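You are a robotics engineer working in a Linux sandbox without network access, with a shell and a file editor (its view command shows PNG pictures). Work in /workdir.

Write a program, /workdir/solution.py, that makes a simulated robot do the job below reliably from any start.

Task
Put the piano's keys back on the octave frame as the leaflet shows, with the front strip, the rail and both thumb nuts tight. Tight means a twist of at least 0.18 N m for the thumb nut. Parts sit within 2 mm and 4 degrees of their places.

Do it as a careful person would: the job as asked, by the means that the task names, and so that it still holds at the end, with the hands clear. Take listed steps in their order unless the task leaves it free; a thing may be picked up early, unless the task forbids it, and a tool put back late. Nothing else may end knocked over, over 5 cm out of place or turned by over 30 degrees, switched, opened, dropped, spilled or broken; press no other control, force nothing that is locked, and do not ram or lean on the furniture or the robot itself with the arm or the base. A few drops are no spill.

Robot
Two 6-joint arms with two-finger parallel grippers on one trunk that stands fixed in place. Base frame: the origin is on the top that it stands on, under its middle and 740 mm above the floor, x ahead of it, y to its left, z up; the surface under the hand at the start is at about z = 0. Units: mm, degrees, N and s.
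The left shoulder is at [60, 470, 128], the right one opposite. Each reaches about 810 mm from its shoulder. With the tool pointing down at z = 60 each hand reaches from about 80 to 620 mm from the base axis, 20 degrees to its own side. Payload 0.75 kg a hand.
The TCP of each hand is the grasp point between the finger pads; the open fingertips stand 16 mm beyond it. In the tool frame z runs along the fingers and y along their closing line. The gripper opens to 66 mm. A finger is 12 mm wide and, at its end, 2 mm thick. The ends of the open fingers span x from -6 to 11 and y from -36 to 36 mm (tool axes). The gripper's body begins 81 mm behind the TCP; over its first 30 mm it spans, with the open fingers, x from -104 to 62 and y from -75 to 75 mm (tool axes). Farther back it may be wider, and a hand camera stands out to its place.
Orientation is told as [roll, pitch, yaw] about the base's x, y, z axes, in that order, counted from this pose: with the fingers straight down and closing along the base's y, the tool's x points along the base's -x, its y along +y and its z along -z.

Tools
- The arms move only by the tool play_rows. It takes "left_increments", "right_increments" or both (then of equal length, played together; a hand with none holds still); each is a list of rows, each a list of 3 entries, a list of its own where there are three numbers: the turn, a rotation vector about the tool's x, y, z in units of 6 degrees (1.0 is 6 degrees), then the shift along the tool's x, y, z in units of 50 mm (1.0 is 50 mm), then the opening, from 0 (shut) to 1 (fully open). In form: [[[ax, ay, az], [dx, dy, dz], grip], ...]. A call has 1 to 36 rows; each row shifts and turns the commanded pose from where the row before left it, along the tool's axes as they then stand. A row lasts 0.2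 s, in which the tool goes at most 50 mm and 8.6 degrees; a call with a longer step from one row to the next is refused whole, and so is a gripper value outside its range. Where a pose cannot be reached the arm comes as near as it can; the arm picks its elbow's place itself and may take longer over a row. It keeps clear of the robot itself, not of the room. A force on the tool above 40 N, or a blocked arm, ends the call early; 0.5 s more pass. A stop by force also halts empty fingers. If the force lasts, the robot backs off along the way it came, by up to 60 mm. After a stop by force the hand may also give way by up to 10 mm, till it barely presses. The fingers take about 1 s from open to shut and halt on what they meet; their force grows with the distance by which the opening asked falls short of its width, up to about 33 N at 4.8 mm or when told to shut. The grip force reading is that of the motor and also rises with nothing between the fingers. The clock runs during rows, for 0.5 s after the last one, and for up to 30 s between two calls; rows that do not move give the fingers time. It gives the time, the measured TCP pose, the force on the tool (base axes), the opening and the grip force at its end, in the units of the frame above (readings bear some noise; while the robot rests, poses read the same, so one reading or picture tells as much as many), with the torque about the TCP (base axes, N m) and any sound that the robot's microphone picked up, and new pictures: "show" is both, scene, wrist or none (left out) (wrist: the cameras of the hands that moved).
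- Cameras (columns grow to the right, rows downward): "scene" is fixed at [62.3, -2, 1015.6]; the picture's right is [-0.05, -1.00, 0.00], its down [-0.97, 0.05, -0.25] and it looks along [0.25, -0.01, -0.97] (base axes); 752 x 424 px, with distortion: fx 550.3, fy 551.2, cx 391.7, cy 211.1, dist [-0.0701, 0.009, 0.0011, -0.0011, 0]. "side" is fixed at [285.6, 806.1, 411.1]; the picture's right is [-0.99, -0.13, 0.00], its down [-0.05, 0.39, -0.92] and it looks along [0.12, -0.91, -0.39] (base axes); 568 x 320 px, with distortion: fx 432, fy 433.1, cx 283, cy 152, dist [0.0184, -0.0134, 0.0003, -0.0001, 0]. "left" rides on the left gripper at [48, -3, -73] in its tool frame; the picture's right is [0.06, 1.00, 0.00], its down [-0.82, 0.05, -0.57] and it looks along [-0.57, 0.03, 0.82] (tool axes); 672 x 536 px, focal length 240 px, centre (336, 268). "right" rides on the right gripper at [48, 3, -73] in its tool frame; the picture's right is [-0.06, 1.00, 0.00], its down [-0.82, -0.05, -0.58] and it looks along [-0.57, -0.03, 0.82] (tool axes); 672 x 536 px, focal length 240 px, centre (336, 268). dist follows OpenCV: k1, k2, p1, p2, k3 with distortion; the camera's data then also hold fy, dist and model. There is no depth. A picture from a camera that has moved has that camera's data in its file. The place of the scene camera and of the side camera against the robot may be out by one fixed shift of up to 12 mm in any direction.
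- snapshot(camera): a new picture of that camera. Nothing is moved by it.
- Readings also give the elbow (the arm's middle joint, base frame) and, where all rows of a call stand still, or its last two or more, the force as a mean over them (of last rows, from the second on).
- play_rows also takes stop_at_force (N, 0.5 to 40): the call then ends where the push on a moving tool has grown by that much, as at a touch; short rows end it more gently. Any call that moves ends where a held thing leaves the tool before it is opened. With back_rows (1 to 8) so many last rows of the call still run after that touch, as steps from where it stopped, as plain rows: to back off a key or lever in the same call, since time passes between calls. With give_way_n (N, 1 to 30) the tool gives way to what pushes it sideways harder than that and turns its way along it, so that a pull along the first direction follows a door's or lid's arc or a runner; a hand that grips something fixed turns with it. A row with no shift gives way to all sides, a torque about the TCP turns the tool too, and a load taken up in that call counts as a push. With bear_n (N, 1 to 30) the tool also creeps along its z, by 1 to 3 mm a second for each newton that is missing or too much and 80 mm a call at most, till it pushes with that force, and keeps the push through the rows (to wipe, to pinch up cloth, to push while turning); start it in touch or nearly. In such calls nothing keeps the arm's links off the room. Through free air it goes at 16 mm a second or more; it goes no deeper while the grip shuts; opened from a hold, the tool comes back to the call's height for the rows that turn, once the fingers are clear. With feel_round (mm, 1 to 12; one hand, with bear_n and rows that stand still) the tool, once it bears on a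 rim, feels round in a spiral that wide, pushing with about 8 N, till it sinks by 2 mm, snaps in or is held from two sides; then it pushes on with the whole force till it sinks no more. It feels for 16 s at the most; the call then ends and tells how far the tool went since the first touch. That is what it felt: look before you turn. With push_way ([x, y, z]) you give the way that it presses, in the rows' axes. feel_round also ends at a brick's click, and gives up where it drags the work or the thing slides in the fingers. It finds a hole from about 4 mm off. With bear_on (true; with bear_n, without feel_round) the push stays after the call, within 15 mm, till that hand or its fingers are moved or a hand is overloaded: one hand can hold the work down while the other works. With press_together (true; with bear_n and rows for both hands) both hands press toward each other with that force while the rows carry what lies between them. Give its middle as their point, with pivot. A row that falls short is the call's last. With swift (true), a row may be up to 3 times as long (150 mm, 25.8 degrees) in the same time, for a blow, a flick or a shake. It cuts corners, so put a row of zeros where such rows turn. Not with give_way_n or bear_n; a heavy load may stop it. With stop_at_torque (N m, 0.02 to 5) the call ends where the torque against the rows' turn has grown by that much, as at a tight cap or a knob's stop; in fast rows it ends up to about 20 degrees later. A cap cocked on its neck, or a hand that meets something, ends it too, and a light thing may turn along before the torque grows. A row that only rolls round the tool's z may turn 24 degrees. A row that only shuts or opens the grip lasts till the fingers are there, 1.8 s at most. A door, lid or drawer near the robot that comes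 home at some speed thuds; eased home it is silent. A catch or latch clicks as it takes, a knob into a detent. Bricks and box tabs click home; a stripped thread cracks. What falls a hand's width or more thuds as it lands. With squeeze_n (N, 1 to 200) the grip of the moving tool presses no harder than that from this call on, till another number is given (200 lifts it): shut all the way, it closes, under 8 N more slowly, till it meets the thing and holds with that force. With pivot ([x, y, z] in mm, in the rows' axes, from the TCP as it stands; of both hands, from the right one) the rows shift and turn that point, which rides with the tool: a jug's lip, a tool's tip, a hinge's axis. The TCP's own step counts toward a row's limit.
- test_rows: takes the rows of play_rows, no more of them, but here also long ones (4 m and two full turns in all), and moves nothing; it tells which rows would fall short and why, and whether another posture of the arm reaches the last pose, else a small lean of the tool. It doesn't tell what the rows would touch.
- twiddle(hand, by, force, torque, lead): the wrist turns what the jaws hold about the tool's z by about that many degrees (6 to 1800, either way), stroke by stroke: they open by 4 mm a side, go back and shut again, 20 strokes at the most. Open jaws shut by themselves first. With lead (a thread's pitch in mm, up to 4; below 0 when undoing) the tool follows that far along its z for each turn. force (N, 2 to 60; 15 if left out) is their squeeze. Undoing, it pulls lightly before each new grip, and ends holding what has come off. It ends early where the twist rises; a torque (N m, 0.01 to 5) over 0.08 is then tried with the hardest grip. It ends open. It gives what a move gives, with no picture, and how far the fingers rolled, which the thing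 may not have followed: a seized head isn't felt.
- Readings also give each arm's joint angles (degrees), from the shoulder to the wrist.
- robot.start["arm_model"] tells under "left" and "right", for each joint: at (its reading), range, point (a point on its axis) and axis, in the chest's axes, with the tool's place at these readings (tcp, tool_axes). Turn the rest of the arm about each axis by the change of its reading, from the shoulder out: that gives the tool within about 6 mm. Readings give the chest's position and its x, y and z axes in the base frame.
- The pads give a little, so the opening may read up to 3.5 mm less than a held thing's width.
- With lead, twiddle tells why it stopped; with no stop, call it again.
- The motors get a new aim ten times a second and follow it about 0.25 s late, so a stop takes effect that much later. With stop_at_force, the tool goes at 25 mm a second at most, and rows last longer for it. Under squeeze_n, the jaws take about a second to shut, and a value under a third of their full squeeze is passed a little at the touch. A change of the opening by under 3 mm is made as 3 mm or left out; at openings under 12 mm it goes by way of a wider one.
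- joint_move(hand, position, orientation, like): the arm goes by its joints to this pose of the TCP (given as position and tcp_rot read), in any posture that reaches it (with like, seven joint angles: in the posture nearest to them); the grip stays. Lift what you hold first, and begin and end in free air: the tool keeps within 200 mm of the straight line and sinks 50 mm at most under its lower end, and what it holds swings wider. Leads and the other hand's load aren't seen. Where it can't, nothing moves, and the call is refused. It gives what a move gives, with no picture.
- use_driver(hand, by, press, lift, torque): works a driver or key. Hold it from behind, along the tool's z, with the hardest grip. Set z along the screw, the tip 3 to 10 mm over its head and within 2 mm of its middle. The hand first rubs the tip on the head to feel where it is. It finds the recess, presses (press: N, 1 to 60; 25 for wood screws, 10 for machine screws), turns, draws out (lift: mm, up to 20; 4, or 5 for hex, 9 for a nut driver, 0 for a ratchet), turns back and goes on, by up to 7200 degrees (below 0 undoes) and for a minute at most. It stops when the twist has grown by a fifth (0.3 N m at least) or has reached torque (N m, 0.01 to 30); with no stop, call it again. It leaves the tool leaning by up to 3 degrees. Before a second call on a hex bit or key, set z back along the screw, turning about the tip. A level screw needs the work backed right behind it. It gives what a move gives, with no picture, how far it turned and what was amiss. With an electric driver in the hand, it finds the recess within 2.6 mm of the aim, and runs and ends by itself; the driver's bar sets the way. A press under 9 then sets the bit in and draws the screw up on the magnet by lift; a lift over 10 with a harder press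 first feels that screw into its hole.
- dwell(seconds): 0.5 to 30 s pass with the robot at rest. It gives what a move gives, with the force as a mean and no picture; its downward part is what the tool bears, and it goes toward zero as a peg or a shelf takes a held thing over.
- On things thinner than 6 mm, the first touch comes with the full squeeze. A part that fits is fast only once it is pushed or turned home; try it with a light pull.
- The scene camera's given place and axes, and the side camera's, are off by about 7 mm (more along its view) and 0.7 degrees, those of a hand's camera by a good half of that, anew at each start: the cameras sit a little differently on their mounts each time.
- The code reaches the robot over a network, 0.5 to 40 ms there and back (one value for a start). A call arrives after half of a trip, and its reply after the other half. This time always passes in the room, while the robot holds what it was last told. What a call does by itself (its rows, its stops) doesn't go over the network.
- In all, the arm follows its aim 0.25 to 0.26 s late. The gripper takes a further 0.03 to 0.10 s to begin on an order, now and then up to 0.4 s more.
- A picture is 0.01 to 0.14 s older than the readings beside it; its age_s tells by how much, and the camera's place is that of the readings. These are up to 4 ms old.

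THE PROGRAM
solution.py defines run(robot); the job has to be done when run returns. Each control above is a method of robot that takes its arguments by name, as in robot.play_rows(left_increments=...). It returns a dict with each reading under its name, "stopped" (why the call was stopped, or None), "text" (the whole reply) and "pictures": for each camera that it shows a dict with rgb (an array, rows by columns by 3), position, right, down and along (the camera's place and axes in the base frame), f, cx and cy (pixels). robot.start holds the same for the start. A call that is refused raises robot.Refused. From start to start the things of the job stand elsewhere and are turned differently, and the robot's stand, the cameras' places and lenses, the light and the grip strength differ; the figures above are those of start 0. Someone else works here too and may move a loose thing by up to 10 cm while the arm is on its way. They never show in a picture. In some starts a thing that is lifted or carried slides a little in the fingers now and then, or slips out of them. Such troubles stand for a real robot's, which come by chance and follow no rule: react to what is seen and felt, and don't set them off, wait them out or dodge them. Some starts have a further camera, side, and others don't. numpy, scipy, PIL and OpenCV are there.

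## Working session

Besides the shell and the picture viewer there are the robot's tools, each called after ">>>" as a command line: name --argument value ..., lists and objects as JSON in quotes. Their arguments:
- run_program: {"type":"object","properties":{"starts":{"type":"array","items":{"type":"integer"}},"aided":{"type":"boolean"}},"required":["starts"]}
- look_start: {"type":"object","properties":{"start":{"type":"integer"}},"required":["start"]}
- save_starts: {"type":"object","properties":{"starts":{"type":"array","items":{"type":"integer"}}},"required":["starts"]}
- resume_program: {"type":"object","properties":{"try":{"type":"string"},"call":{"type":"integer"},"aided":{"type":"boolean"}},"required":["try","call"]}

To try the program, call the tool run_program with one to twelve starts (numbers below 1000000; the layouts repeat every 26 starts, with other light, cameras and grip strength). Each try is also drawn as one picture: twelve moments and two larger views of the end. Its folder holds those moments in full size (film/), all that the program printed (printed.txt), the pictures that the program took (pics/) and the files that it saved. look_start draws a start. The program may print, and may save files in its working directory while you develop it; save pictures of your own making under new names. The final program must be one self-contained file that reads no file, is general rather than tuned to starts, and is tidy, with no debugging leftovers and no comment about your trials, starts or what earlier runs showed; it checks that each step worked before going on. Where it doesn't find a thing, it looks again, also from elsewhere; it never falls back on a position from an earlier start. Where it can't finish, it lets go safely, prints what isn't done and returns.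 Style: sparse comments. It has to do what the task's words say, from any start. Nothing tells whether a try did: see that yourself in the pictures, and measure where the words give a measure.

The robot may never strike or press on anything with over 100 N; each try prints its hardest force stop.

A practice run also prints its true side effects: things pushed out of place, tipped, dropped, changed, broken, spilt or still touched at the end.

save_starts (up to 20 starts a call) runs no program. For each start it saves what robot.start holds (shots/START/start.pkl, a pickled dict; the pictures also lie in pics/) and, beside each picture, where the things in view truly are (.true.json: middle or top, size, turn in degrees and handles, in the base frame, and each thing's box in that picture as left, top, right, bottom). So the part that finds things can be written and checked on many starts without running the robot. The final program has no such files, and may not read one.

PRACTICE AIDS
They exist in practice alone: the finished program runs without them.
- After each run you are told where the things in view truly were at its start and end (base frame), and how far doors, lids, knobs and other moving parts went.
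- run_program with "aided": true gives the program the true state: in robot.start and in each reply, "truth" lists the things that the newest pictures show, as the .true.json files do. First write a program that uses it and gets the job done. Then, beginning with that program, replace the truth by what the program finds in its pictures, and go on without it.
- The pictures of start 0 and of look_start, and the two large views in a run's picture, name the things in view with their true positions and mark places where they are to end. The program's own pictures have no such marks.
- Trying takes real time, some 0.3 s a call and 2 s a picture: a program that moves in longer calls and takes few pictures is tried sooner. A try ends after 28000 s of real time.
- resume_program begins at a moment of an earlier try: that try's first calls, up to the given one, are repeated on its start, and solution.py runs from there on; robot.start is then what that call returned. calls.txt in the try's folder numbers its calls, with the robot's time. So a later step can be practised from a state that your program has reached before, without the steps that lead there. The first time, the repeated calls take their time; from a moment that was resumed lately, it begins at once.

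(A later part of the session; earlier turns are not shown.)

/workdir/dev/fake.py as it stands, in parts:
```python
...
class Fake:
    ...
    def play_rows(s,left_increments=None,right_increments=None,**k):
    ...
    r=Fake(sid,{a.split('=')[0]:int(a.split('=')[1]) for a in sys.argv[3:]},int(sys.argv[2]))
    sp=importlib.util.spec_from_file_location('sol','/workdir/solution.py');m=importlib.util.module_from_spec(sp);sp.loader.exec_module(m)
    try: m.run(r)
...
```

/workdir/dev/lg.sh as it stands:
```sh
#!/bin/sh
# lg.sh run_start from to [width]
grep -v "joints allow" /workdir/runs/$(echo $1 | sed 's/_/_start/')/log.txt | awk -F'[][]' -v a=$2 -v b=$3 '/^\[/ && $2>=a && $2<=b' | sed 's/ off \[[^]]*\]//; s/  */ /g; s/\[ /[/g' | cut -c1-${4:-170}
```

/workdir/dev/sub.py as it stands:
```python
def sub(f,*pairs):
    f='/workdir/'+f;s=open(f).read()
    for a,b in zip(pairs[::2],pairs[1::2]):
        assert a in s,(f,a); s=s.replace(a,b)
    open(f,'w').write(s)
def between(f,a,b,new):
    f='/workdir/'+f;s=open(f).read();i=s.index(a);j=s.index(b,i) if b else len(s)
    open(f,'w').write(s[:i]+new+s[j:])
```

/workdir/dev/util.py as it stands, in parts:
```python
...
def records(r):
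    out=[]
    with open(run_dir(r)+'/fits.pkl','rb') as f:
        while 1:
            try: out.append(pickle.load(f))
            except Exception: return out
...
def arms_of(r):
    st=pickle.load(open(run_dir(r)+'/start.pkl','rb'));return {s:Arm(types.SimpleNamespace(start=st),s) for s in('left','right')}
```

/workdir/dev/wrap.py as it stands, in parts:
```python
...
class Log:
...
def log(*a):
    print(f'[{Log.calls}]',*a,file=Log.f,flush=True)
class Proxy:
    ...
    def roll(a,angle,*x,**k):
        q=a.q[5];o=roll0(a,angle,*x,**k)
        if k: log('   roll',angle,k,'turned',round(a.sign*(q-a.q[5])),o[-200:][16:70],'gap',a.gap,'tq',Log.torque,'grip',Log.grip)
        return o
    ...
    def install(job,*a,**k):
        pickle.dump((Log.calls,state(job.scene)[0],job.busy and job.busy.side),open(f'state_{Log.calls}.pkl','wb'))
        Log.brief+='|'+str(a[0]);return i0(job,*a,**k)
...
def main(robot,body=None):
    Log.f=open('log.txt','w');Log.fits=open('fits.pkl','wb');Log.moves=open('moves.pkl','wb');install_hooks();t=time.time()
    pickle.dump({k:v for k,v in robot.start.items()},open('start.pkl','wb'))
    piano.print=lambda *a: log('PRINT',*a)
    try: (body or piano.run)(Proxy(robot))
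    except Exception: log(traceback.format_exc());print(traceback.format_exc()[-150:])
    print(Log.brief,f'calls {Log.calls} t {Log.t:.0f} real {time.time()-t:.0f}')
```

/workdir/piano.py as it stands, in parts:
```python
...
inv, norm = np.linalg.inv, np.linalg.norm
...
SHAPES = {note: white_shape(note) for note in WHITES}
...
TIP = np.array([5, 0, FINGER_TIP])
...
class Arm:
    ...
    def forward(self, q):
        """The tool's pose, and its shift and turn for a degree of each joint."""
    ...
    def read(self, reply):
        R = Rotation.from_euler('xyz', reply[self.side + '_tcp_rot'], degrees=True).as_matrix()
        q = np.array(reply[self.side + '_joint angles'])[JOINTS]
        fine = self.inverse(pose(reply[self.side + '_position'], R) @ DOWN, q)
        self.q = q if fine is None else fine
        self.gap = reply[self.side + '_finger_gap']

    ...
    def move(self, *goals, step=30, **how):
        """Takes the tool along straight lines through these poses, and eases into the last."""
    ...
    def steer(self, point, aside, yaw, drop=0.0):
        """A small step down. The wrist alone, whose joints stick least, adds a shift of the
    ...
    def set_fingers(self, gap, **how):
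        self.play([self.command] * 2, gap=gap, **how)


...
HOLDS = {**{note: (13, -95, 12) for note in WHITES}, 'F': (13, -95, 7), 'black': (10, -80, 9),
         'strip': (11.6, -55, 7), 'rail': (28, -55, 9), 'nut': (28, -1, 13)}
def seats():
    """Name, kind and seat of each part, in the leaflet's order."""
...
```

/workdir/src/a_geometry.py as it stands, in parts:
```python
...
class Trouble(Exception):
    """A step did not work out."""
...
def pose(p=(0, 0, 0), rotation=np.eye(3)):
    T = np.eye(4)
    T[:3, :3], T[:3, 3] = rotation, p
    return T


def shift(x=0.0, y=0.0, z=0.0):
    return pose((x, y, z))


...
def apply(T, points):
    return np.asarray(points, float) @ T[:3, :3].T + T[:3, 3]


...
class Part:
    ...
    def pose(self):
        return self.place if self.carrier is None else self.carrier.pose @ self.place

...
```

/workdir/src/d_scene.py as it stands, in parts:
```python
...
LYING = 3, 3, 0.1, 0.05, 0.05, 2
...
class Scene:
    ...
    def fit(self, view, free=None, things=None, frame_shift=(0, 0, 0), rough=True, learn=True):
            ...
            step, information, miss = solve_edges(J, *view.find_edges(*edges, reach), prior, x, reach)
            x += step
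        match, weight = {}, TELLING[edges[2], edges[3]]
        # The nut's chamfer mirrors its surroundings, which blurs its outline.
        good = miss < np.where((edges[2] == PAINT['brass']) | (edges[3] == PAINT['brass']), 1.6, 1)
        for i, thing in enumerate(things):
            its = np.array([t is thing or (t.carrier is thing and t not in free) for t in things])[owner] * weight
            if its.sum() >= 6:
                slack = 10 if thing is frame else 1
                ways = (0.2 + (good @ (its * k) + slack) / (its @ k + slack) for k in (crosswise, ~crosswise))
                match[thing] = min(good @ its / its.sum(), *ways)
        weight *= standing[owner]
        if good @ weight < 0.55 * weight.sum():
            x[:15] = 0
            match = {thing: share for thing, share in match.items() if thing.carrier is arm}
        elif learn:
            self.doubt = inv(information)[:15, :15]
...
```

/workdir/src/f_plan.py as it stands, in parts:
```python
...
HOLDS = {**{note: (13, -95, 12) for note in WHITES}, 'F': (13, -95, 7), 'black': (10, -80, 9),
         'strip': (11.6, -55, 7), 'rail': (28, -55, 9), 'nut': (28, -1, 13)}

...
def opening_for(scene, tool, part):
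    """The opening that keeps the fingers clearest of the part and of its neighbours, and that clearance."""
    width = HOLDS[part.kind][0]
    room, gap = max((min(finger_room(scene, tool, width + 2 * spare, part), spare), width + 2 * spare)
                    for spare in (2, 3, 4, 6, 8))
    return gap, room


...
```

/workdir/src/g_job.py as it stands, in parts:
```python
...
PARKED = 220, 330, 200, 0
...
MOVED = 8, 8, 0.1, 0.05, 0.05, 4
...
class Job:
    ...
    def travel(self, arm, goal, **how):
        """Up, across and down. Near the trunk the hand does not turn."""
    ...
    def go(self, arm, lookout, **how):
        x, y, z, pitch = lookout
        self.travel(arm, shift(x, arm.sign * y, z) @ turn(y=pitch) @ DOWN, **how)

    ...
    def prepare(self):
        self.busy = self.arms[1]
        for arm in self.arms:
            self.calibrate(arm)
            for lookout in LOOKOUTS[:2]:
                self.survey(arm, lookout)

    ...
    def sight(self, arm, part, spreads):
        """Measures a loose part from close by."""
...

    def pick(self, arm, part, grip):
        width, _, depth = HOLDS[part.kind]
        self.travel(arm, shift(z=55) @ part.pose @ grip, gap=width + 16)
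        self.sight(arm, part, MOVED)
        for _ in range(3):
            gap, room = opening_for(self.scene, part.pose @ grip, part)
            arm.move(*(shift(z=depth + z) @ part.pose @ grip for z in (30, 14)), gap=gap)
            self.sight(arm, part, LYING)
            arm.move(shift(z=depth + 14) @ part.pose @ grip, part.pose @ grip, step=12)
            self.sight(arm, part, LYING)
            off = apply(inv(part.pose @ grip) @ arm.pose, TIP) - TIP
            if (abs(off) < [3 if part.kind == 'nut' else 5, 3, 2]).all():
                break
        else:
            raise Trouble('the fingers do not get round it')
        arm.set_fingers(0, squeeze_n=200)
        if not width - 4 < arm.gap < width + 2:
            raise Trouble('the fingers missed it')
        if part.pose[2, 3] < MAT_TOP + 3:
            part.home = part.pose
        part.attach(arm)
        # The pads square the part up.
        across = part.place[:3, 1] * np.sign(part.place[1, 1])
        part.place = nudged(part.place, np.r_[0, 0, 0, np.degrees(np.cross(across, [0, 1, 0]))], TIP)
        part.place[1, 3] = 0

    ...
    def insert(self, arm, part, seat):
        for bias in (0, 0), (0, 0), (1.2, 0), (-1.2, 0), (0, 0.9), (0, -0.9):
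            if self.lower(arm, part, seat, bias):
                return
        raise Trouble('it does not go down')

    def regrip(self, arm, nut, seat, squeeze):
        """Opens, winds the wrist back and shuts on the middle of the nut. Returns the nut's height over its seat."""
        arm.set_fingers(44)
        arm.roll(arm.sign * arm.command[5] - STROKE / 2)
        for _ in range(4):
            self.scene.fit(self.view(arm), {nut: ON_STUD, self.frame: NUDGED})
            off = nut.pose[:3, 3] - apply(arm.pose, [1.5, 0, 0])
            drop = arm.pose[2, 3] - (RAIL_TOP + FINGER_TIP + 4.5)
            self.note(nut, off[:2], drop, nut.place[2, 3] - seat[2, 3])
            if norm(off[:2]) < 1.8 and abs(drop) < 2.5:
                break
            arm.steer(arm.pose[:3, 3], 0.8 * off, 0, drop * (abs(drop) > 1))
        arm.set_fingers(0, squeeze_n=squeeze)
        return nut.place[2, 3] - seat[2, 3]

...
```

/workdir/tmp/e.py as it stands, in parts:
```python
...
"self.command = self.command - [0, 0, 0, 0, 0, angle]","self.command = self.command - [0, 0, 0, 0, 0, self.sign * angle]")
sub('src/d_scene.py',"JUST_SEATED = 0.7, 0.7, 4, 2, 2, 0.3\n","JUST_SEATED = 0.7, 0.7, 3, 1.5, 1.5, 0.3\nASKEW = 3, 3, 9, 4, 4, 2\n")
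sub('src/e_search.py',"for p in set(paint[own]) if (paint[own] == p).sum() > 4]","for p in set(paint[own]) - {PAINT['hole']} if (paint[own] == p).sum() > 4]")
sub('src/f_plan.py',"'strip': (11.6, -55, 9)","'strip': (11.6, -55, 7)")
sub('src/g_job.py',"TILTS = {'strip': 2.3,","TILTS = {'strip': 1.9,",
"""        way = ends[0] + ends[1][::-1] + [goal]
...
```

View /workdir/tmp/a.jpg

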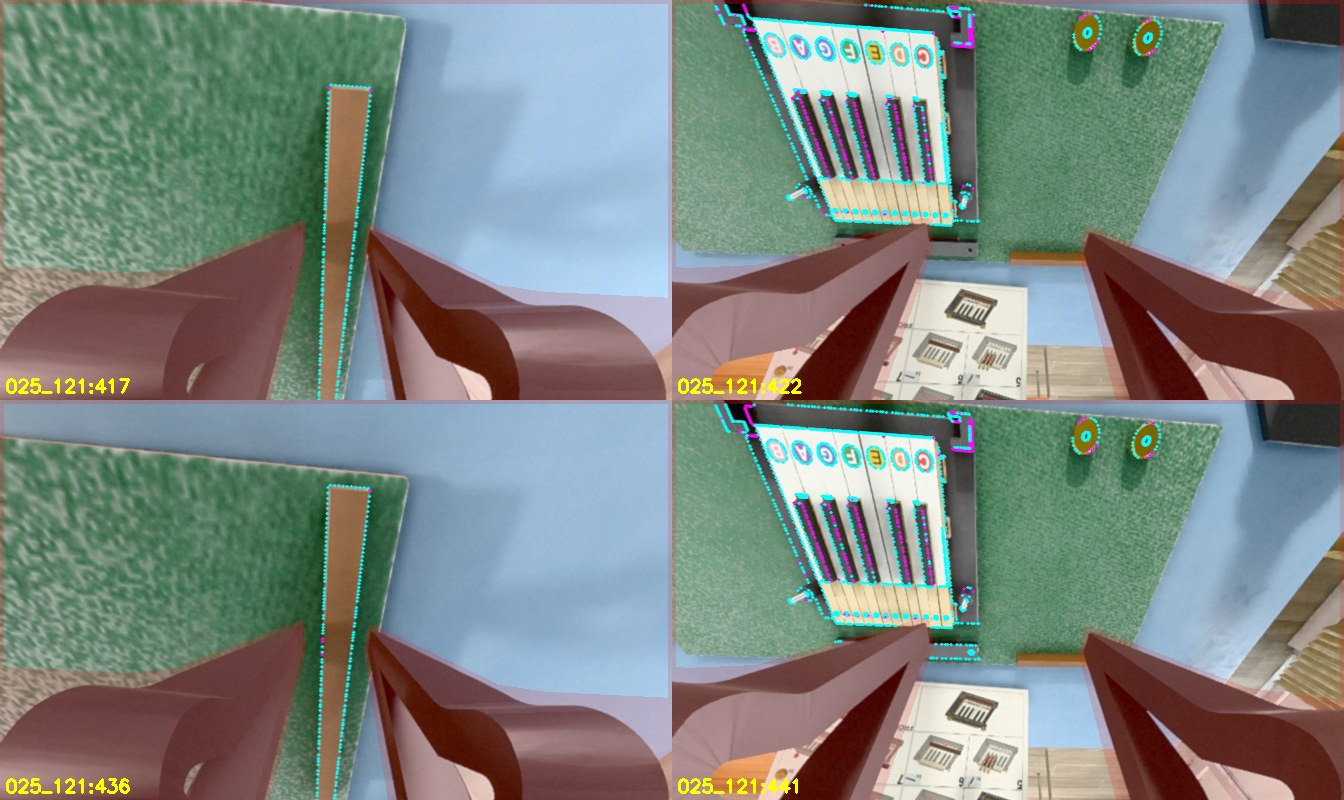

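```bash
cd /workdir; cat > dev/t19.py <<'E'
from util import *
for r in sys.argv[1:]:
    s='';A=arms_of(r)
    for rec in records(r):
        fr=[i for i in rec['free'] if i>=0 and rec['after']['parts'][i][2] is None]
        if not fr: continue
        k,T,_=rec['after']['parts'][fr[0]];a=A[rec['side']];d=rec['after']['arms'][rec['side']=='right'];tip=apply(inv(T)@a.forward(d['q']+d['offset'])[0],TIP)
        dz=tip[2]-(SHAPES[k].high[2]-HOLDS[k][2])
        if dz<9: s+=f' {k[:2]}{rec["side"][0]}({tip[1]:.1f},{dz:.1f})'
    print(r,s)
E
python dev/t19.py 025_106 025_109 025_116 025_121 022_52 022_62
```

```text
025_106  Cl(-0.4,0.6) Dr(0.2,-0.4) El(-0.4,-0.1) Fr(0.1,0.1) Gl(-0.0,0.8) Al(0.9,-0.2) Ar(-1.3,0.1) Bl(-0.3,-1.1) Br(-1.1,-0.4) blr(1.0,-0.3) bll(-0.2,-0.9) blr(-1.7,-0.6) blr(-1.7,1.0) blr(-0.1,-0.5) blr(1.2,0.4) stl(-1.0,0.7) rar(-1.2,1.1) rar(-1.6,-0.2)
025_109  Cl(-0.6,-0.0) Dr(0.1,1.2) El(-0.5,0.3) Fr(0.9,0.1) Gl(-0.5,-0.5) Al(0.4,-0.6) Bl(-0.6,0.3) Br(-0.1,0.4) blr(1.1,0.4) bll(-1.5,-1.0) blr(1.7,-0.7) blr(1.8,0.4) blr(-0.8,0.8) blr(0.9,-0.3) stl(0.3,0.8) rar(1.3,3.2) rar(1.5,1.1)
025_116  Cl(-0.3,0.1) Dr(-0.7,-0.0) Dl(-1.2,0.3) El(-1.4,0.4) Fr(1.3,-0.1) Gl(-0.8,0.1) Al(-0.5,-0.6) Bl(0.1,0.4) Br(-0.6,1.2) blr(-1.2,-0.4) bll(-3.1,-0.4) bll(-1.4,0.8) blr(-1.4,0.2) bll(-2.0,-0.8) blr(-2.0,0.5) blr(0.0,-0.1) blr(-0.7,-0.4) stl(0.1,0.5) ral(-0.6,-2.3) ral(0.3,0.6)
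025_121  Cl(0.1,0.1) Dr(0.2,-0.1) El(-0.6,0.5) Fr(0.7,0.5) Gl(-0.9,0.8) Al(0.5,0.4) Ar(1.2,0.9) Bl(-0.7,1.2) Br(0.4,0.6) blr(0.5,-0.3) blr(1.5,0.3) blr(1.0,-0.1) blr(-0.8,0.4) blr(0.8,0.7) stl(-0.9,0.0) stl(-0.4,0.0) stl(-0.3,-0.1) rar(-1.1,5.8) rar(0.4,2.3) rar(2.7,-3.3) rar(0.9,1.5) rar(0.9,1.1) rar(0.9,2.7) rar(0.9,1.2) rar(-0.0,2.8) rar(0.2,-1.3) rar(0.3,6.8) rar(0.8,1.6) rar(0.9,-0.3) rar(1.2,5.0) rar(0.9,2.1) rar(1.0,2.8) rar(0.8,1.2)
022_52  rar(-1.4,5.6) rar(-0.4,3.0) rar(-1.1,4.3) rar(-0.7,3.8) rar(-1.3,5.1) rar(-2.0,6.6) rar(-1.1,1.1) nul(0.4,0.7) nul(-1.4,0.2) nur(-0.6,2.3) nur(-0.6,-0.2) nur(-0.9,1.3)
022_62  ral(0.0,1.5) ral(-0.8,2.0) ral(-0.7,-0.2) nul(-1.3,0.6) nul(0.2,0.2) nul(-1.1,0.9) nul(-0.9,-0.4) nul(-0.9,-0.4) nul(-0.5,0.5) nul(-0.4,-0.5) nul(0.2,1.1) nul(0.0,0.5) nul(0.4,-0.7)
```

```bash
cd /workdir; python - <<'E'
import sys;sys.path.insert(0,'dev')
from sub import *
sub('src/f_plan.py',"'rail': (28, -55, 9)","'rail': (28, -65, 9)")
sub('src/d_scene.py',"slack = 10 if thing is frame else 1","slack = 10 if thing is frame else 4 if thing.carrier is arm else 1")
between('src/g_job.py',"    def pick(","        arm.set_fingers(0, squeeze_n=200)",'''    def straddle(self, arm, part, grip):
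        """Brings the open fingers down round the part. Returns whether they got there."""
        gap, depth = opening_for(self.scene, part.pose @ grip, part)[0], HOLDS[part.kind][2]
        arm.move(*(shift(z=depth + z) @ part.pose @ grip for z in (30, 14)), gap=gap)
        self.sight(arm, part, LYING)
        arm.move(shift(z=depth + 14) @ part.pose @ grip, part.pose @ grip, step=12)
        for _ in range(4):
            self.sight(arm, part, LYING)
            tip = apply(arm.pose, TIP)
            miss = apply(part.pose @ grip, TIP) - tip
            if (abs(miss @ arm.pose[:3, :3]) < [3.5, 3, 2]).all():
                return True
            if miss[2] > 2:
                break
            arm.steer(tip, 0.8 * miss, 0, max(-miss[2], 0))
        return False

    def pick(self, arm, part, grip):
        width = HOLDS[part.kind][0]
        self.travel(arm, shift(z=55) @ part.pose @ grip, gap=width + 16)
        self.sight(arm, part, MOVED)
        if not any(self.straddle(arm, part, grip) for _ in range(3)):
            raise Trouble('the fingers do not get round it')
''')
E
./build.sh; cat dev/t7.py; python dev/t7.py $(seq 0 25) | cut -c1-220 | head -60
```

```text
from util import *
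# offline planner test on true layouts
st=pickle.load(open('shots/0/start.pkl','rb'))
for sid in map(int,sys.argv[1:]):
    arms=[Arm(types.SimpleNamespace(start=st),s) for s in('left','right')];sc=Scene(arms)
    th=truth_parts(json.load(open(f'shots/{sid}/pics/000_scene.true.json'))['things']);F=th[0].pose
    sc.frame.place=F;sc.parts=th[1:]
    for y in(300,235):
        if not any(p.kind=='nut' and abs((inv(F)@p.pose)[1,3]-y)<25 for p in sc.parts): sc.parts.append(Part('nut',F@shift(-107,y,12)))
    sc.mat=F@shift(38),np.array([165,388]);t=time.time();o=[]
    for name,kind,seat in seats():
        goal=apply(F@seat,SHAPES[kind].centre);p=min([p for p in sc.parts if p.kind==kind and p.carrier is None],key=lambda p:norm(p.centre-goal));s=name.split()[-1]+':'
        for k in range(3):
            try: arm,g,goal,final=plan(sc,p,seat)
            except Trouble as e: s+='FAIL';break
            tip=apply(g,TIP);s+=arm.side[0]+(f'{arm.reach(shift(z=40)@goal@g)[2]:.0f}' if final and kind in('rail','strip','nut') else '')+('r' if g[1,1]<0 else '')+(f'({tip[0]:.0f},{np.degrees(np.arcsin(g[0,2])):.0f})' if kind in('rail','strip') or abs(tip[0]-HOLDS[kind][1])>1 else '')
            p.place=goal
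            if final: p.attach(sc.frame);break
            s+='>'
        o.append(s)
    print(sid,F[:2,3].round().astype(int),round(heading(F)),''.join(o).count('>'),*[x for x in o if 'FAIL' in x],*o[-4:])
0 [302 -34] 1 4 strip:l78(-55,0) rail:r72(-65,0) nut:l65 nut:l>r81
1 [302 -30] -3 4 strip:l81(-55,0) rail:r73(-65,0) nut:l63 nut:l>r83
2 [303 -20] -1 4 strip:l83(-55,0) rail:r69(-65,0) nut:l68 nut:l>r79
3 [311  25] -1 5 strip:l94(-55,0) rail:l70(-75,0) nut:l77 nut:l>r66
4 [289   2] -3 3 strip:l91(-55,0) rail:r66(-65,0) nut:l75 nut:l>r78
5 [299  -1] -4 3 strip:l90(-55,0) rail:r66(-65,0) nut:l72 nut:l>r77
6 [289 -13] -5 4 strip:l88(-55,0) rail:r72(-65,0) nut:l70 nut:l>r83
7 [290  23] -3 4 strip:l96(-55,0) rail:l70(-65,0) nut:l80 nut:l>r72
8 [300 -32] -2 4 strip:l80(-55,0) rail:r73(-65,0) nut:l64 nut:l>r83
9 [301 -18] -3 4 strip:l84(-55,0) rail:r70(-65,0) nut:l67 nut:l>r80
10 [294  91] -3 7 strip:l111(-55,0) rail:l86(-65,0) nut:l93 nut:l>r47
11 [288 -24] 1 3 strip:l82(-55,0) rail:r72(-65,0) nut:l71 nut:l>r82
12 [298  -1] -2 3 strip:l89(-55,0) rail:r68(-75,0) nut:l73 nut:l>r76
13 [266  24] -6 4 strip:l99(-55,0) rail:l74(-65,0) nut:l83 nut:l>r78
14 [299 -21] -4 4 strip:l84(-55,0) rail:r72(-65,0) nut:l66 nut:l>r82
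15 [300  20] 1 5 strip:l93(-55,0) rail:l70(-65,0) nut:l80 nut:l>r68
16 [279  58] -5 6 strip:l106(-55,0) rail:l81(-65,0) nut:l89 nut:l>r65
17 [287 -19] 1 4 strip:l84(-55,0) rail:r71(-65,0) nut:l73 nut:l>r81
18 [299 -22] -3 4 strip:l83(-55,0) rail:r71(-65,0) nut:l66 nut:l>r82
19 [293  87] -3 7 strip:l110(-55,0) rail:l85(-65,0) nut:l93 nut:l>r50
20 [297   0] -1 3 strip:l89(-55,0) rail:r67(-75,0) nut:l74 nut:l>r76
21 [310 -21] 2 4 strip:l81(-55,0) rail:r68(-75,0) nut:l68 nut:l>r76
22 [293  -4] 2 4 strip:l87(-55,0) rail:r67(-75,0) nut:l76 nut:l>r75
23 [303 -12] -1 4 strip:l85(-55,0) rail:r66(-65,0) nut:l70 nut:l>r77
24 [289  -1] -2 3 strip:l90(-55,0) rail:r67(-65,0) nut:l75 nut:l>r78
25 [292  12] -2 5 strip:l93(-55,0) rail:l70(-75,0) nut:l78 nut:l>r74
```

```bash
cd /workdir; cat > solution.py <<'E'
import sys,os;sys.path.insert(0,'/workdir/dev')
from wrap import *
t0=Job.tighten
def tighten(job,arm,nut,seat):
    ok=t0(job,arm,nut,seat);log('TIGHT',ok)
    job.regrip(arm,nut,seat,200);arm.roll(-0.1);out=[]
    for i in range(9):
        r=job.robot.play_rows(**{arm.side+'_increments':[[[0,0,-3/6],[0,0,0],0]]+[[[0,0,0],[0,0,0],0]]*3});arm.read(r);arm.command=arm.command+[0,0,0,0,0,arm.sign*3]
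        out.append(r[arm.side+'_torque'][2])
    log('UNDO',out);Log.brief+=f'[{ok} {max(out):.2f}/{np.mean(out[-2:]):.2f}]'
    return ok
Job.tighten=tighten
def body(robot):
    job=Job(robot);job.prepare()
    for name,kind,seat in seats()[13:]: job.install(kind,seat)
    job.go(job.busy,PARKED)
def run(robot): main(robot,body)
E
sed -i 's/arm.roll(arm.sign \* arm.command\[5\] - STROKE \/ 2)/arm.roll(arm.sign * arm.command[5] - STROKE \/ 2)/' src/g_job.py; python - <<'E'
s=open('/workdir/solution.py').read()
s=s.replace("job.regrip(arm,nut,seat,200);arm.roll(-0.1);out=[]","piano.STROKE=240;job.regrip(arm,nut,seat,200);piano.STROKE=320;out=[]")
open('/workdir/solution.py','w').write(s)
E
```

```text
(no output)
```

>>> run_program --starts '[121,114,107,116]'

```text
start 121: the program ran to its end; ended at 468 s after 247 calls; force stops 0; side effects: none; picture: runs/026_start121/film.png
truly, at the start (base frame, mm): octave frame middle [287.0, -19.0, 48.0], turned -89.0 degrees; red-dot key middle [300.0, 296.0, 22.0], turned -89.0 degrees; black piano key middle [311.0, -277.0, 28.0], turned -89.0 degrees; orange-dot key middle [308.0, -179.0, 22.0], turned -89.0 degrees; black piano key middle [311.0, -319.0, 28.0], turned -89.0 degrees; yellow-dot key middle [302.0, 196.0, 22.0], turned -89.0 degrees; green-dot key middle [309.0, -229.0, 22.0], turned -89.0 degrees; black piano key middle [312.0, -361.0, 28.0], turned -89.0 degrees; blue-dot key middle [300.0, 346.0, 22.0], turned -89.0 degrees; black piano key middle [429.0, -261.0, 28.0], turned 1.0 degrees; purple-dot key middle [303.0, 146.0, 22.0], turned -89.0 degrees; black piano key middle [471.0, -260.0, 28.0], turned 1.0 degrees; pink-dot key middle [301.0, 246.0, 22.0], turned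 -89.0 degrees; front strip middle [468.0, 247.0, 25.0], turned 92.0 degrees; key rail middle [455.0, -16.0, 19.0], turned -89.0 degrees; thumb nut middle [176.0, 279.0, 21.0], turned -89.0 degrees
truly, at the end (base frame, mm): octave frame middle [284.0, -20.0, 48.0], turned -90.0 degrees; red-dot key middle [301.0, 296.0, 22.0], turned -89.0 degrees; black piano key middle [311.0, -277.0, 28.0], turned -89.0 degrees; orange-dot key middle [308.0, -179.0, 22.0], turned -89.0 degrees; black piano key middle [311.0, -319.0, 28.0], turned -89.0 degrees; yellow-dot key middle [302.0, 196.0, 22.0], turned -89.0 degrees; green-dot key middle [309.0, -229.0, 22.0], turned -89.0 degrees; black piano key middle [312.0, -361.0, 28.0], turned -89.0 degrees; blue-dot key middle [300.0, 346.0, 22.0], turned -89.0 degrees; black piano key middle [429.0, -261.0, 28.0], turned 1.0 degrees; purple-dot key middle [303.0, 146.0, 22.0], turned -89.0 degrees; black piano key middle [471.0, -260.0, 28.0], turned 1.0 degrees; pink-dot key middle [301.0, 246.0, 22.0], turned -89.0 degrees; front strip middle [468.0, 247.0, 25.0], turned 92.0 degrees; key rail middle [351.0, -21.0, 64.0], turned -90.0 degrees; thumb nut middle [351.0, -124.0, 80.0], turned 83.0 degrees
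ssss|rail ssp<24:it is not where it was>pLc|nut pLT[True -0.10/-0.12]c|nut pdpLT[True 0.00/-0.24]c calls 247 t 468 real 941

start 114: the program ran to its end; ended at 417 s after 243 calls; force stops 0; side effects: none; picture: runs/026_start114/film.png
truly, at the start (base frame, mm): octave frame middle [294.0, 91.0, 48.0], turned -93.0 degrees; red-dot key middle [331.0, 404.0, 22.0], turned -93.0 degrees; black piano key middle [297.0, -168.0, 28.0], turned -93.0 degrees; orange-dot key middle [302.0, -70.0, 22.0], turned -93.0 degrees; black piano key middle [294.0, -210.0, 28.0], turned -93.0 degrees; yellow-dot key middle [324.0, 305.0, 22.0], turned -93.0 degrees; green-dot key middle [299.0, -120.0, 22.0], turned -93.0 degrees; black piano key middle [292.0, -252.0, 28.0], turned -93.0 degrees; blue-dot key middle [334.0, 454.0, 22.0], turned -93.0 degrees; black piano key middle [417.0, -161.0, 28.0], turned -3.0 degrees; purple-dot key middle [321.0, 255.0, 22.0], turned -93.0 degrees; black piano key middle [459.0, -163.0, 28.0], turned -3.0 degrees; pink-dot key middle [327.0, 354.0, 22.0], turned -93.0 degrees; front strip middle [477.0, 345.0, 25.0], turned -93.0 degrees; key rail middle [461.0, 81.0, 19.0], turned -93.0 degrees; thumb nut middle [205.0, 397.0, 21.0], turned -93.0 degrees
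truly, at the end (base frame, mm): octave frame middle [292.0, 94.0, 48.0], turned -92.0 degrees; red-dot key middle [331.0, 404.0, 22.0], turned -93.0 degrees; black piano key middle [297.0, -168.0, 28.0], turned -93.0 degrees; orange-dot key middle [302.0, -70.0, 22.0], turned -93.0 degrees; black piano key middle [294.0, -210.0, 28.0], turned -93.0 degrees; yellow-dot key middle [325.0, 305.0, 22.0], turned -93.0 degrees; green-dot key middle [299.0, -120.0, 22.0], turned -93.0 degrees; black piano key middle [292.0, -251.0, 28.0], turned -93.0 degrees; blue-dot key middle [334.0, 454.0, 22.0], turned -93.0 degrees; black piano key middle [417.0, -161.0, 28.0], turned -3.0 degrees; purple-dot key middle [322.0, 255.0, 22.0], turned -93.0 degrees; black piano key middle [459.0, -163.0, 28.0], turned -3.0 degrees; pink-dot key middle [328.0, 354.0, 22.0], turned -93.0 degrees; front strip middle [477.0, 345.0, 25.0], turned -93.0 degrees; key rail middle [357.0, 92.0, 64.0], turned -92.0 degrees; thumb nut middle [354.0, -12.0, 80.0], turned 96.0 degrees
ssss|rail spLc|nut pLT[True 0.05/-0.21]c|nut pLT[True -0.10/-0.12]c calls 243 t 417 real 889

start 107: the program ran to its end; ended at 476 s after 255 calls; force stops 0; side effects: none; picture: runs/026_start107/film.png
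truly, at the start (base frame, mm): octave frame middle [311.0, 25.0, 48.0], turned -91.0 degrees; red-dot key middle [334.0, 339.0, 22.0], turned -91.0 degrees; black piano key middle [326.0, -233.0, 28.0], turned -91.0 degrees; orange-dot key middle [326.0, -135.0, 22.0], turned -91.0 degrees; black piano key middle [325.0, -275.0, 28.0], turned -91.0 degrees; yellow-dot key middle [332.0, 239.0, 22.0], turned -91.0 degrees; green-dot key middle [325.0, -185.0, 22.0], turned -91.0 degrees; black piano key middle [324.0, -317.0, 28.0], turned -91.0 degrees; blue-dot key middle [335.0, 389.0, 22.0], turned -91.0 degrees; black piano key middle [445.0, -221.0, 28.0], turned -1.0 degrees; purple-dot key middle [332.0, 189.0, 22.0], turned -91.0 degrees; black piano key middle [487.0, -222.0, 28.0], turned -1.0 degrees; pink-dot key middle [333.0, 289.0, 22.0], turned -91.0 degrees; front strip middle [483.0, 287.0, 25.0], turned -91.0 degrees; key rail middle [479.0, 22.0, 19.0], turned -91.0 degrees; thumb nut middle [198.0, 339.0, 21.0], turned -131.0 degrees
truly, at the end (base frame, mm): octave frame middle [309.0, 24.0, 48.0], turned -91.0 degrees; red-dot key middle [334.0, 340.0, 22.0], turned -91.0 degrees; black piano key middle [326.0, -233.0, 28.0], turned -91.0 degrees; orange-dot key middle [326.0, -135.0, 22.0], turned -91.0 degrees; black piano key middle [325.0, -275.0, 28.0], turned -91.0 degrees; yellow-dot key middle [332.0, 240.0, 22.0], turned -91.0 degrees; green-dot key middle [325.0, -185.0, 22.0], turned -91.0 degrees; black piano key middle [324.0, -317.0, 28.0], turned -91.0 degrees; blue-dot key middle [335.0, 390.0, 22.0], turned -91.0 degrees; black piano key middle [445.0, -221.0, 28.0], turned -1.0 degrees; purple-dot key middle [332.0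, 190.0, 22.0], turned -91.0 degrees; black piano key middle [487.0, -222.0, 28.0], turned -1.0 degrees; pink-dot key middle [333.0, 290.0, 22.0], turned -91.0 degrees; front strip middle [483.0, 287.0, 25.0], turned -91.0 degrees; key rail middle [374.0, 23.0, 64.0], turned -91.0 degrees; thumb nut middle [372.0, -81.0, 80.0], turned -1.0 degrees
ssss|rail sssspLc|nut pLT[True -0.03/-0.15]c|nut pdpLT[True 0.02/-0.15]c calls 255 t 476 real 933

start 116: the program ran to its end; ended at 476 s after 247 calls; force stops 0; side effects: none; picture: runs/026_start116/film.png
truly, at the start (base frame, mm): octave frame middle [298.0, -1.0, 48.0], turned -92.0 degrees; red-dot key middle [327.0, 313.0, 22.0], turned -92.0 degrees; black piano key middle [309.0, -260.0, 28.0], turned -92.0 degrees; orange-dot key middle [311.0, -162.0, 22.0], turned -92.0 degrees; black piano key middle [307.0, -302.0, 28.0], turned -92.0 degrees; yellow-dot key middle [324.0, 213.0, 22.0], turned -92.0 degrees; green-dot key middle [309.0, -212.0, 22.0], turned -92.0 degrees; black piano key middle [306.0, -344.0, 28.0], turned -92.0 degrees; blue-dot key middle [333.0, 382.0, 22.0], turned -78.0 degrees; black piano key middle [428.0, -250.0, 28.0], turned -2.0 degrees; purple-dot key middle [322.0, 163.0, 22.0], turned -92.0 degrees; black piano key middle [470.0, -251.0, 28.0], turned -2.0 degrees; pink-dot key middle [325.0, 263.0, 22.0], turned -92.0 degrees; front strip middle [475.0, 258.0, 25.0], turned -92.0 degrees; key rail middle [466.0, -7.0, 19.0], turned -92.0 degrees; thumb nut middle [202.0, 302.0, 21.0], turned -92.0 degrees
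truly, at the end (base frame, mm): octave frame middle [297.0, -2.0, 48.0], turned -92.0 degrees; red-dot key middle [327.0, 313.0, 22.0], turned -92.0 degrees; black piano key middle [309.0, -260.0, 28.0], turned -92.0 degrees; orange-dot key middle [311.0, -162.0, 22.0], turned -92.0 degrees; black piano key middle [307.0, -302.0, 28.0], turned -92.0 degrees; yellow-dot key middle [324.0, 213.0, 22.0], turned -92.0 degrees; green-dot key middle [309.0, -212.0, 22.0], turned -92.0 degrees; black piano key middle [306.0, -344.0, 28.0], turned -92.0 degrees; blue-dot key middle [333.0, 382.0, 22.0], turned -78.0 degrees; black piano key middle [428.0, -250.0, 28.0], turned -2.0 degrees; purple-dot key middle [322.0, 163.0, 22.0], turned -92.0 degrees; black piano key middle [470.0, -251.0, 28.0], turned -2.0 degrees; pink-dot key middle [325.0, 263.0, 22.0], turned -92.0 degrees; front strip middle [475.0, 258.0, 25.0], turned -92.0 degrees; key rail middle [362.0, -5.0, 64.0], turned -92.0 degrees; thumb nut middle [358.0, -109.0, 80.0], turned 82.0 degrees
ssss|rail sp<19:it is not where it was>ssspLc|nut pLT[True -0.07/-0.11]c|nut pdpLT[True -0.04/-0.12]c calls 247 t 476 real 958
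```

```bash
cd /workdir; for r in 121 114 107 116; do echo == $r; grep -E "roll|UNDO|!!" runs/026_start$r/log.txt | sed "s/{'stop_at_torque': 0.08}//; s/{'step': 3, 'stop_at_torque': \(.*\)}/\1/; s/  */ /g; s/pped in row//; s/(.* hand)://" | awk '!/turned 3[12][0-9] gap/' | cut -c1-130; done; dev/lg.sh 026_114 40 110 130 | grep -v " fit "
```

```text
== 121
[115] roll 320 turned 271 pped: sto 14  the torque grew b gap 25.5 tq -0.24 grip 12.3
[121] roll 48 0.24 turned 11 pped: sto 5  the torque grew by gap 25.1 tq -0.13 grip 33.2
[134] UNDO [-0.26, -0.21, -0.18, -0.18, -0.11, -0.16, -0.14, -0.13, -0.1]
[221] roll 320 turned 291 opped: sto 15  the torque grew gap 25.5 tq -0.12 grip 12.0
[229] roll 48 0.24 turned 21 opped: sto 9  the torque grew gap 25.1 tq -0.18 grip 32.3
[242] UNDO [-0.19, -0.17, 0.0, -0.05, -0.12, -0.16, -0.21, -0.25, -0.24]
== 114
[105] roll 320 turned 297 pped: sto 15  the torque grew b gap 24.6 tq -0.21 grip 12.0
[115] roll 48 0.24 turned 23 pped: sto 9  the torque grew by gap 25.1 tq -0.19 grip 32.3
[128] UNDO [-0.23, -0.18, -0.12, 0.05, -0.13, -0.23, -0.2, -0.22, -0.21]
[216] roll 320 turned 275 pped: sto 15  the torque grew b gap 25.4 tq -0.17 grip 12.1
[226] roll 48 0.24 turned 7 pped: sto 4  the torque grew by gap 25.1 tq -0.29 grip 32.2
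[239] UNDO [-0.26, -0.22, -0.15, -0.14, -0.13, -0.13, -0.13, -0.15, -0.1]
== 107
[121] roll 320 turned 288 pped: sto 15  the torque grew b gap 25.5 tq -0.28 grip 12.3
[127] roll 48 0.24 turned 23 pped: sto 10  the torque grew b gap 25.2 tq -0.33 grip 33.0
[140] UNDO [-0.17, -0.17, -0.03, -0.09, -0.12, -0.24, -0.21, -0.19, -0.12]
[231] roll 320 turned 291 opped: sto 15  the torque grew gap 25.5 tq -0.28 grip 12.1
[237] roll 48 0.24 turned 29 opped: sto 11  the torque grew gap 25.2 tq -0.32 grip 33.1
[250] UNDO [0.02, -0.01, -0.13, -0.23, -0.21, -0.18, -0.11, -0.14, -0.15]
== 116
[119] roll 320 turned 280 pped: sto 14  the torque grew b gap 25.5 tq -0.18 grip 11.9
[125] roll 48 0.24 turned 19 pped: sto 8  the torque grew by gap 25.0 tq -0.3 grip 32.7
[138] UNDO [-0.24, -0.1, -0.07, -0.08, -0.09, -0.1, -0.14, -0.11, -0.12]
[223] roll 320 turned 300 opped: sto 15  the torque grew gap 25.5 tq -0.1 grip 12.1
[229] roll 48 0.24 turned 3 opped: sto 3  the torque grew gap 27.0 tq -0.31 grip 33.0
[242] UNDO [-0.04, -0.09, -0.11, -0.27, -0.19, -0.17, -0.15, -0.1, -0.14]
[40] rail check 0.97 [[0.0 -0.3 0.2] [0.0 -0.3 -0.2]] | fr 0.94 rail 0.97 fz -4.7
[40] install nut t=78
[40] pick left nut t=78
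[47] lower left nut (0, 0) t=89
[52] nut [18.2] [1.0 1.7 1.0 1.7] [0.0 0.0 0.0] 5.8 | fr 0.93 nut 0.94 hand [-1.7 -0.1 4.1] [0.1 0.3 -0.0] fz 1.8
[54] nut [13.8] [0.7 0.9 0.7 0.9] [0.1 0.5 0.3] 5.8 | fr 0.95 nut 0.94 hand [-1.7 -0.1 4.1] [0.1 0.2 -0.0] fz 1.5
[56] nut [11.2] [0.8 -0.7 0.8 -0.7] [0.5 -0.2 2.8] 5.8 | fr 0.96 nut 0.95 hand [-1.7 -0.1 4.1] [0.1 0.2 -0.0] fz 0.7
[58] nut [11.2] [-1.3 -0.3 -1.3 -0.3] [-1.0 -0.3 3.0] 5.8 | fr 0.96 nut 0.93 hand [-1.7 -0.1 4.1] [0.2 0.2 -0.0] fz 0.9
[60] nut [11.0] [0.1 -0.6 0.1 -0.6] [-0.5 -1.0 3.2] 5.8 | fr 0.96 nut 0.94 hand [-1.7 -0.1 4.1] [0.2 0.2 -0.0] fz -1.1
[62] nut [10.9] [-1.0 0.2 -1.0 0.2] [-1.5 -0.5 -0.6] 5.8 | fr 0.96 nut 0.94 hand [-1.7 -0.0 4.1] [0.2 0.2 -0.0] fz 1.9
[64] nut [6.3] [0.0 0.2 0.0 0.2] [-1.3 -0.2 0.1] 5.8 | fr 0.96 nut 0.94 hand [-1.7 -0.0 4.1] [0.2 0.3 -0.0] fz 1.4
[65] tighten left nut t=110
[68] nut [1.9 -0.8] 3.46 5.77 | fr 0.92 nut 0.92 fz 1.0
[70] nut [0.5 0.4] 2.43 5.69 | fr 0.92 nut 0.88 fz 2.3
[72] roll 320 {'stop_at_torque': 0.08} turned 319 gap 25.4 tq 0.12 grip 12.3
[75] nut [0.3 -0.1] -0.51 4.69 | fr 0.93 nut 0.92 fz 1.6
[77] roll 320 {'stop_at_torque': 0.08} turned 319 gap 25.4 tq 0.08 grip 12.5
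[80] nut [-0.0 -0.6] -1.58 3.89 | fr 0.84 nut 0.93 fz 0.4
[82] roll 320 {'stop_at_torque': 0.08} turned 319 gap 25.4 tq 0.11 grip 12.6
[85] nut [0.3 -1.2] -2.28 2.97 | fr 0.82 nut 0.91 fz -0.6
[87] roll 320 {'stop_at_torque': 0.08} turned 319 gap 25.4 tq 0.15 grip 12.8
[90] nut [0.6 -0.2] -3.11 2.01 | fr 0.83 nut 0.92 fz -0.5
[92] nut [1.2 -0.5] -2.29 2.1 | fr 0.87 nut 0.90 fz -2.1
[94] roll 320 {'stop_at_torque': 0.08} turned 319 gap 25.4 tq 0.12 grip 11.7
[97] nut [-0.6 1.3] -1.72 1.44 | fr 0.83 nut 0.87 fz -0.4
[99] roll 320 {'stop_at_torque': 0.08} turned 319 gap 25.4 tq 0.11 grip 12.2
[102] nut [-1.5 0.8] -1.58 0.59 | fr 0.82 nut 0.87 fz -1.5
[105] roll 320 {'stop_at_torque': 0.08} turned 297 pped: stopped in row 15 (left hand): the torque grew b gap 24.6 tq -0.21 grip 1
[108] nut [0.2 3.3] -0.82 -0.22 | fr 0.85 nut 0.89 fz -1.7
[110] nut [-1.3 1.7] -0.67 -0.29 | fr 0.83 nut 0.92 fz -0.3
```

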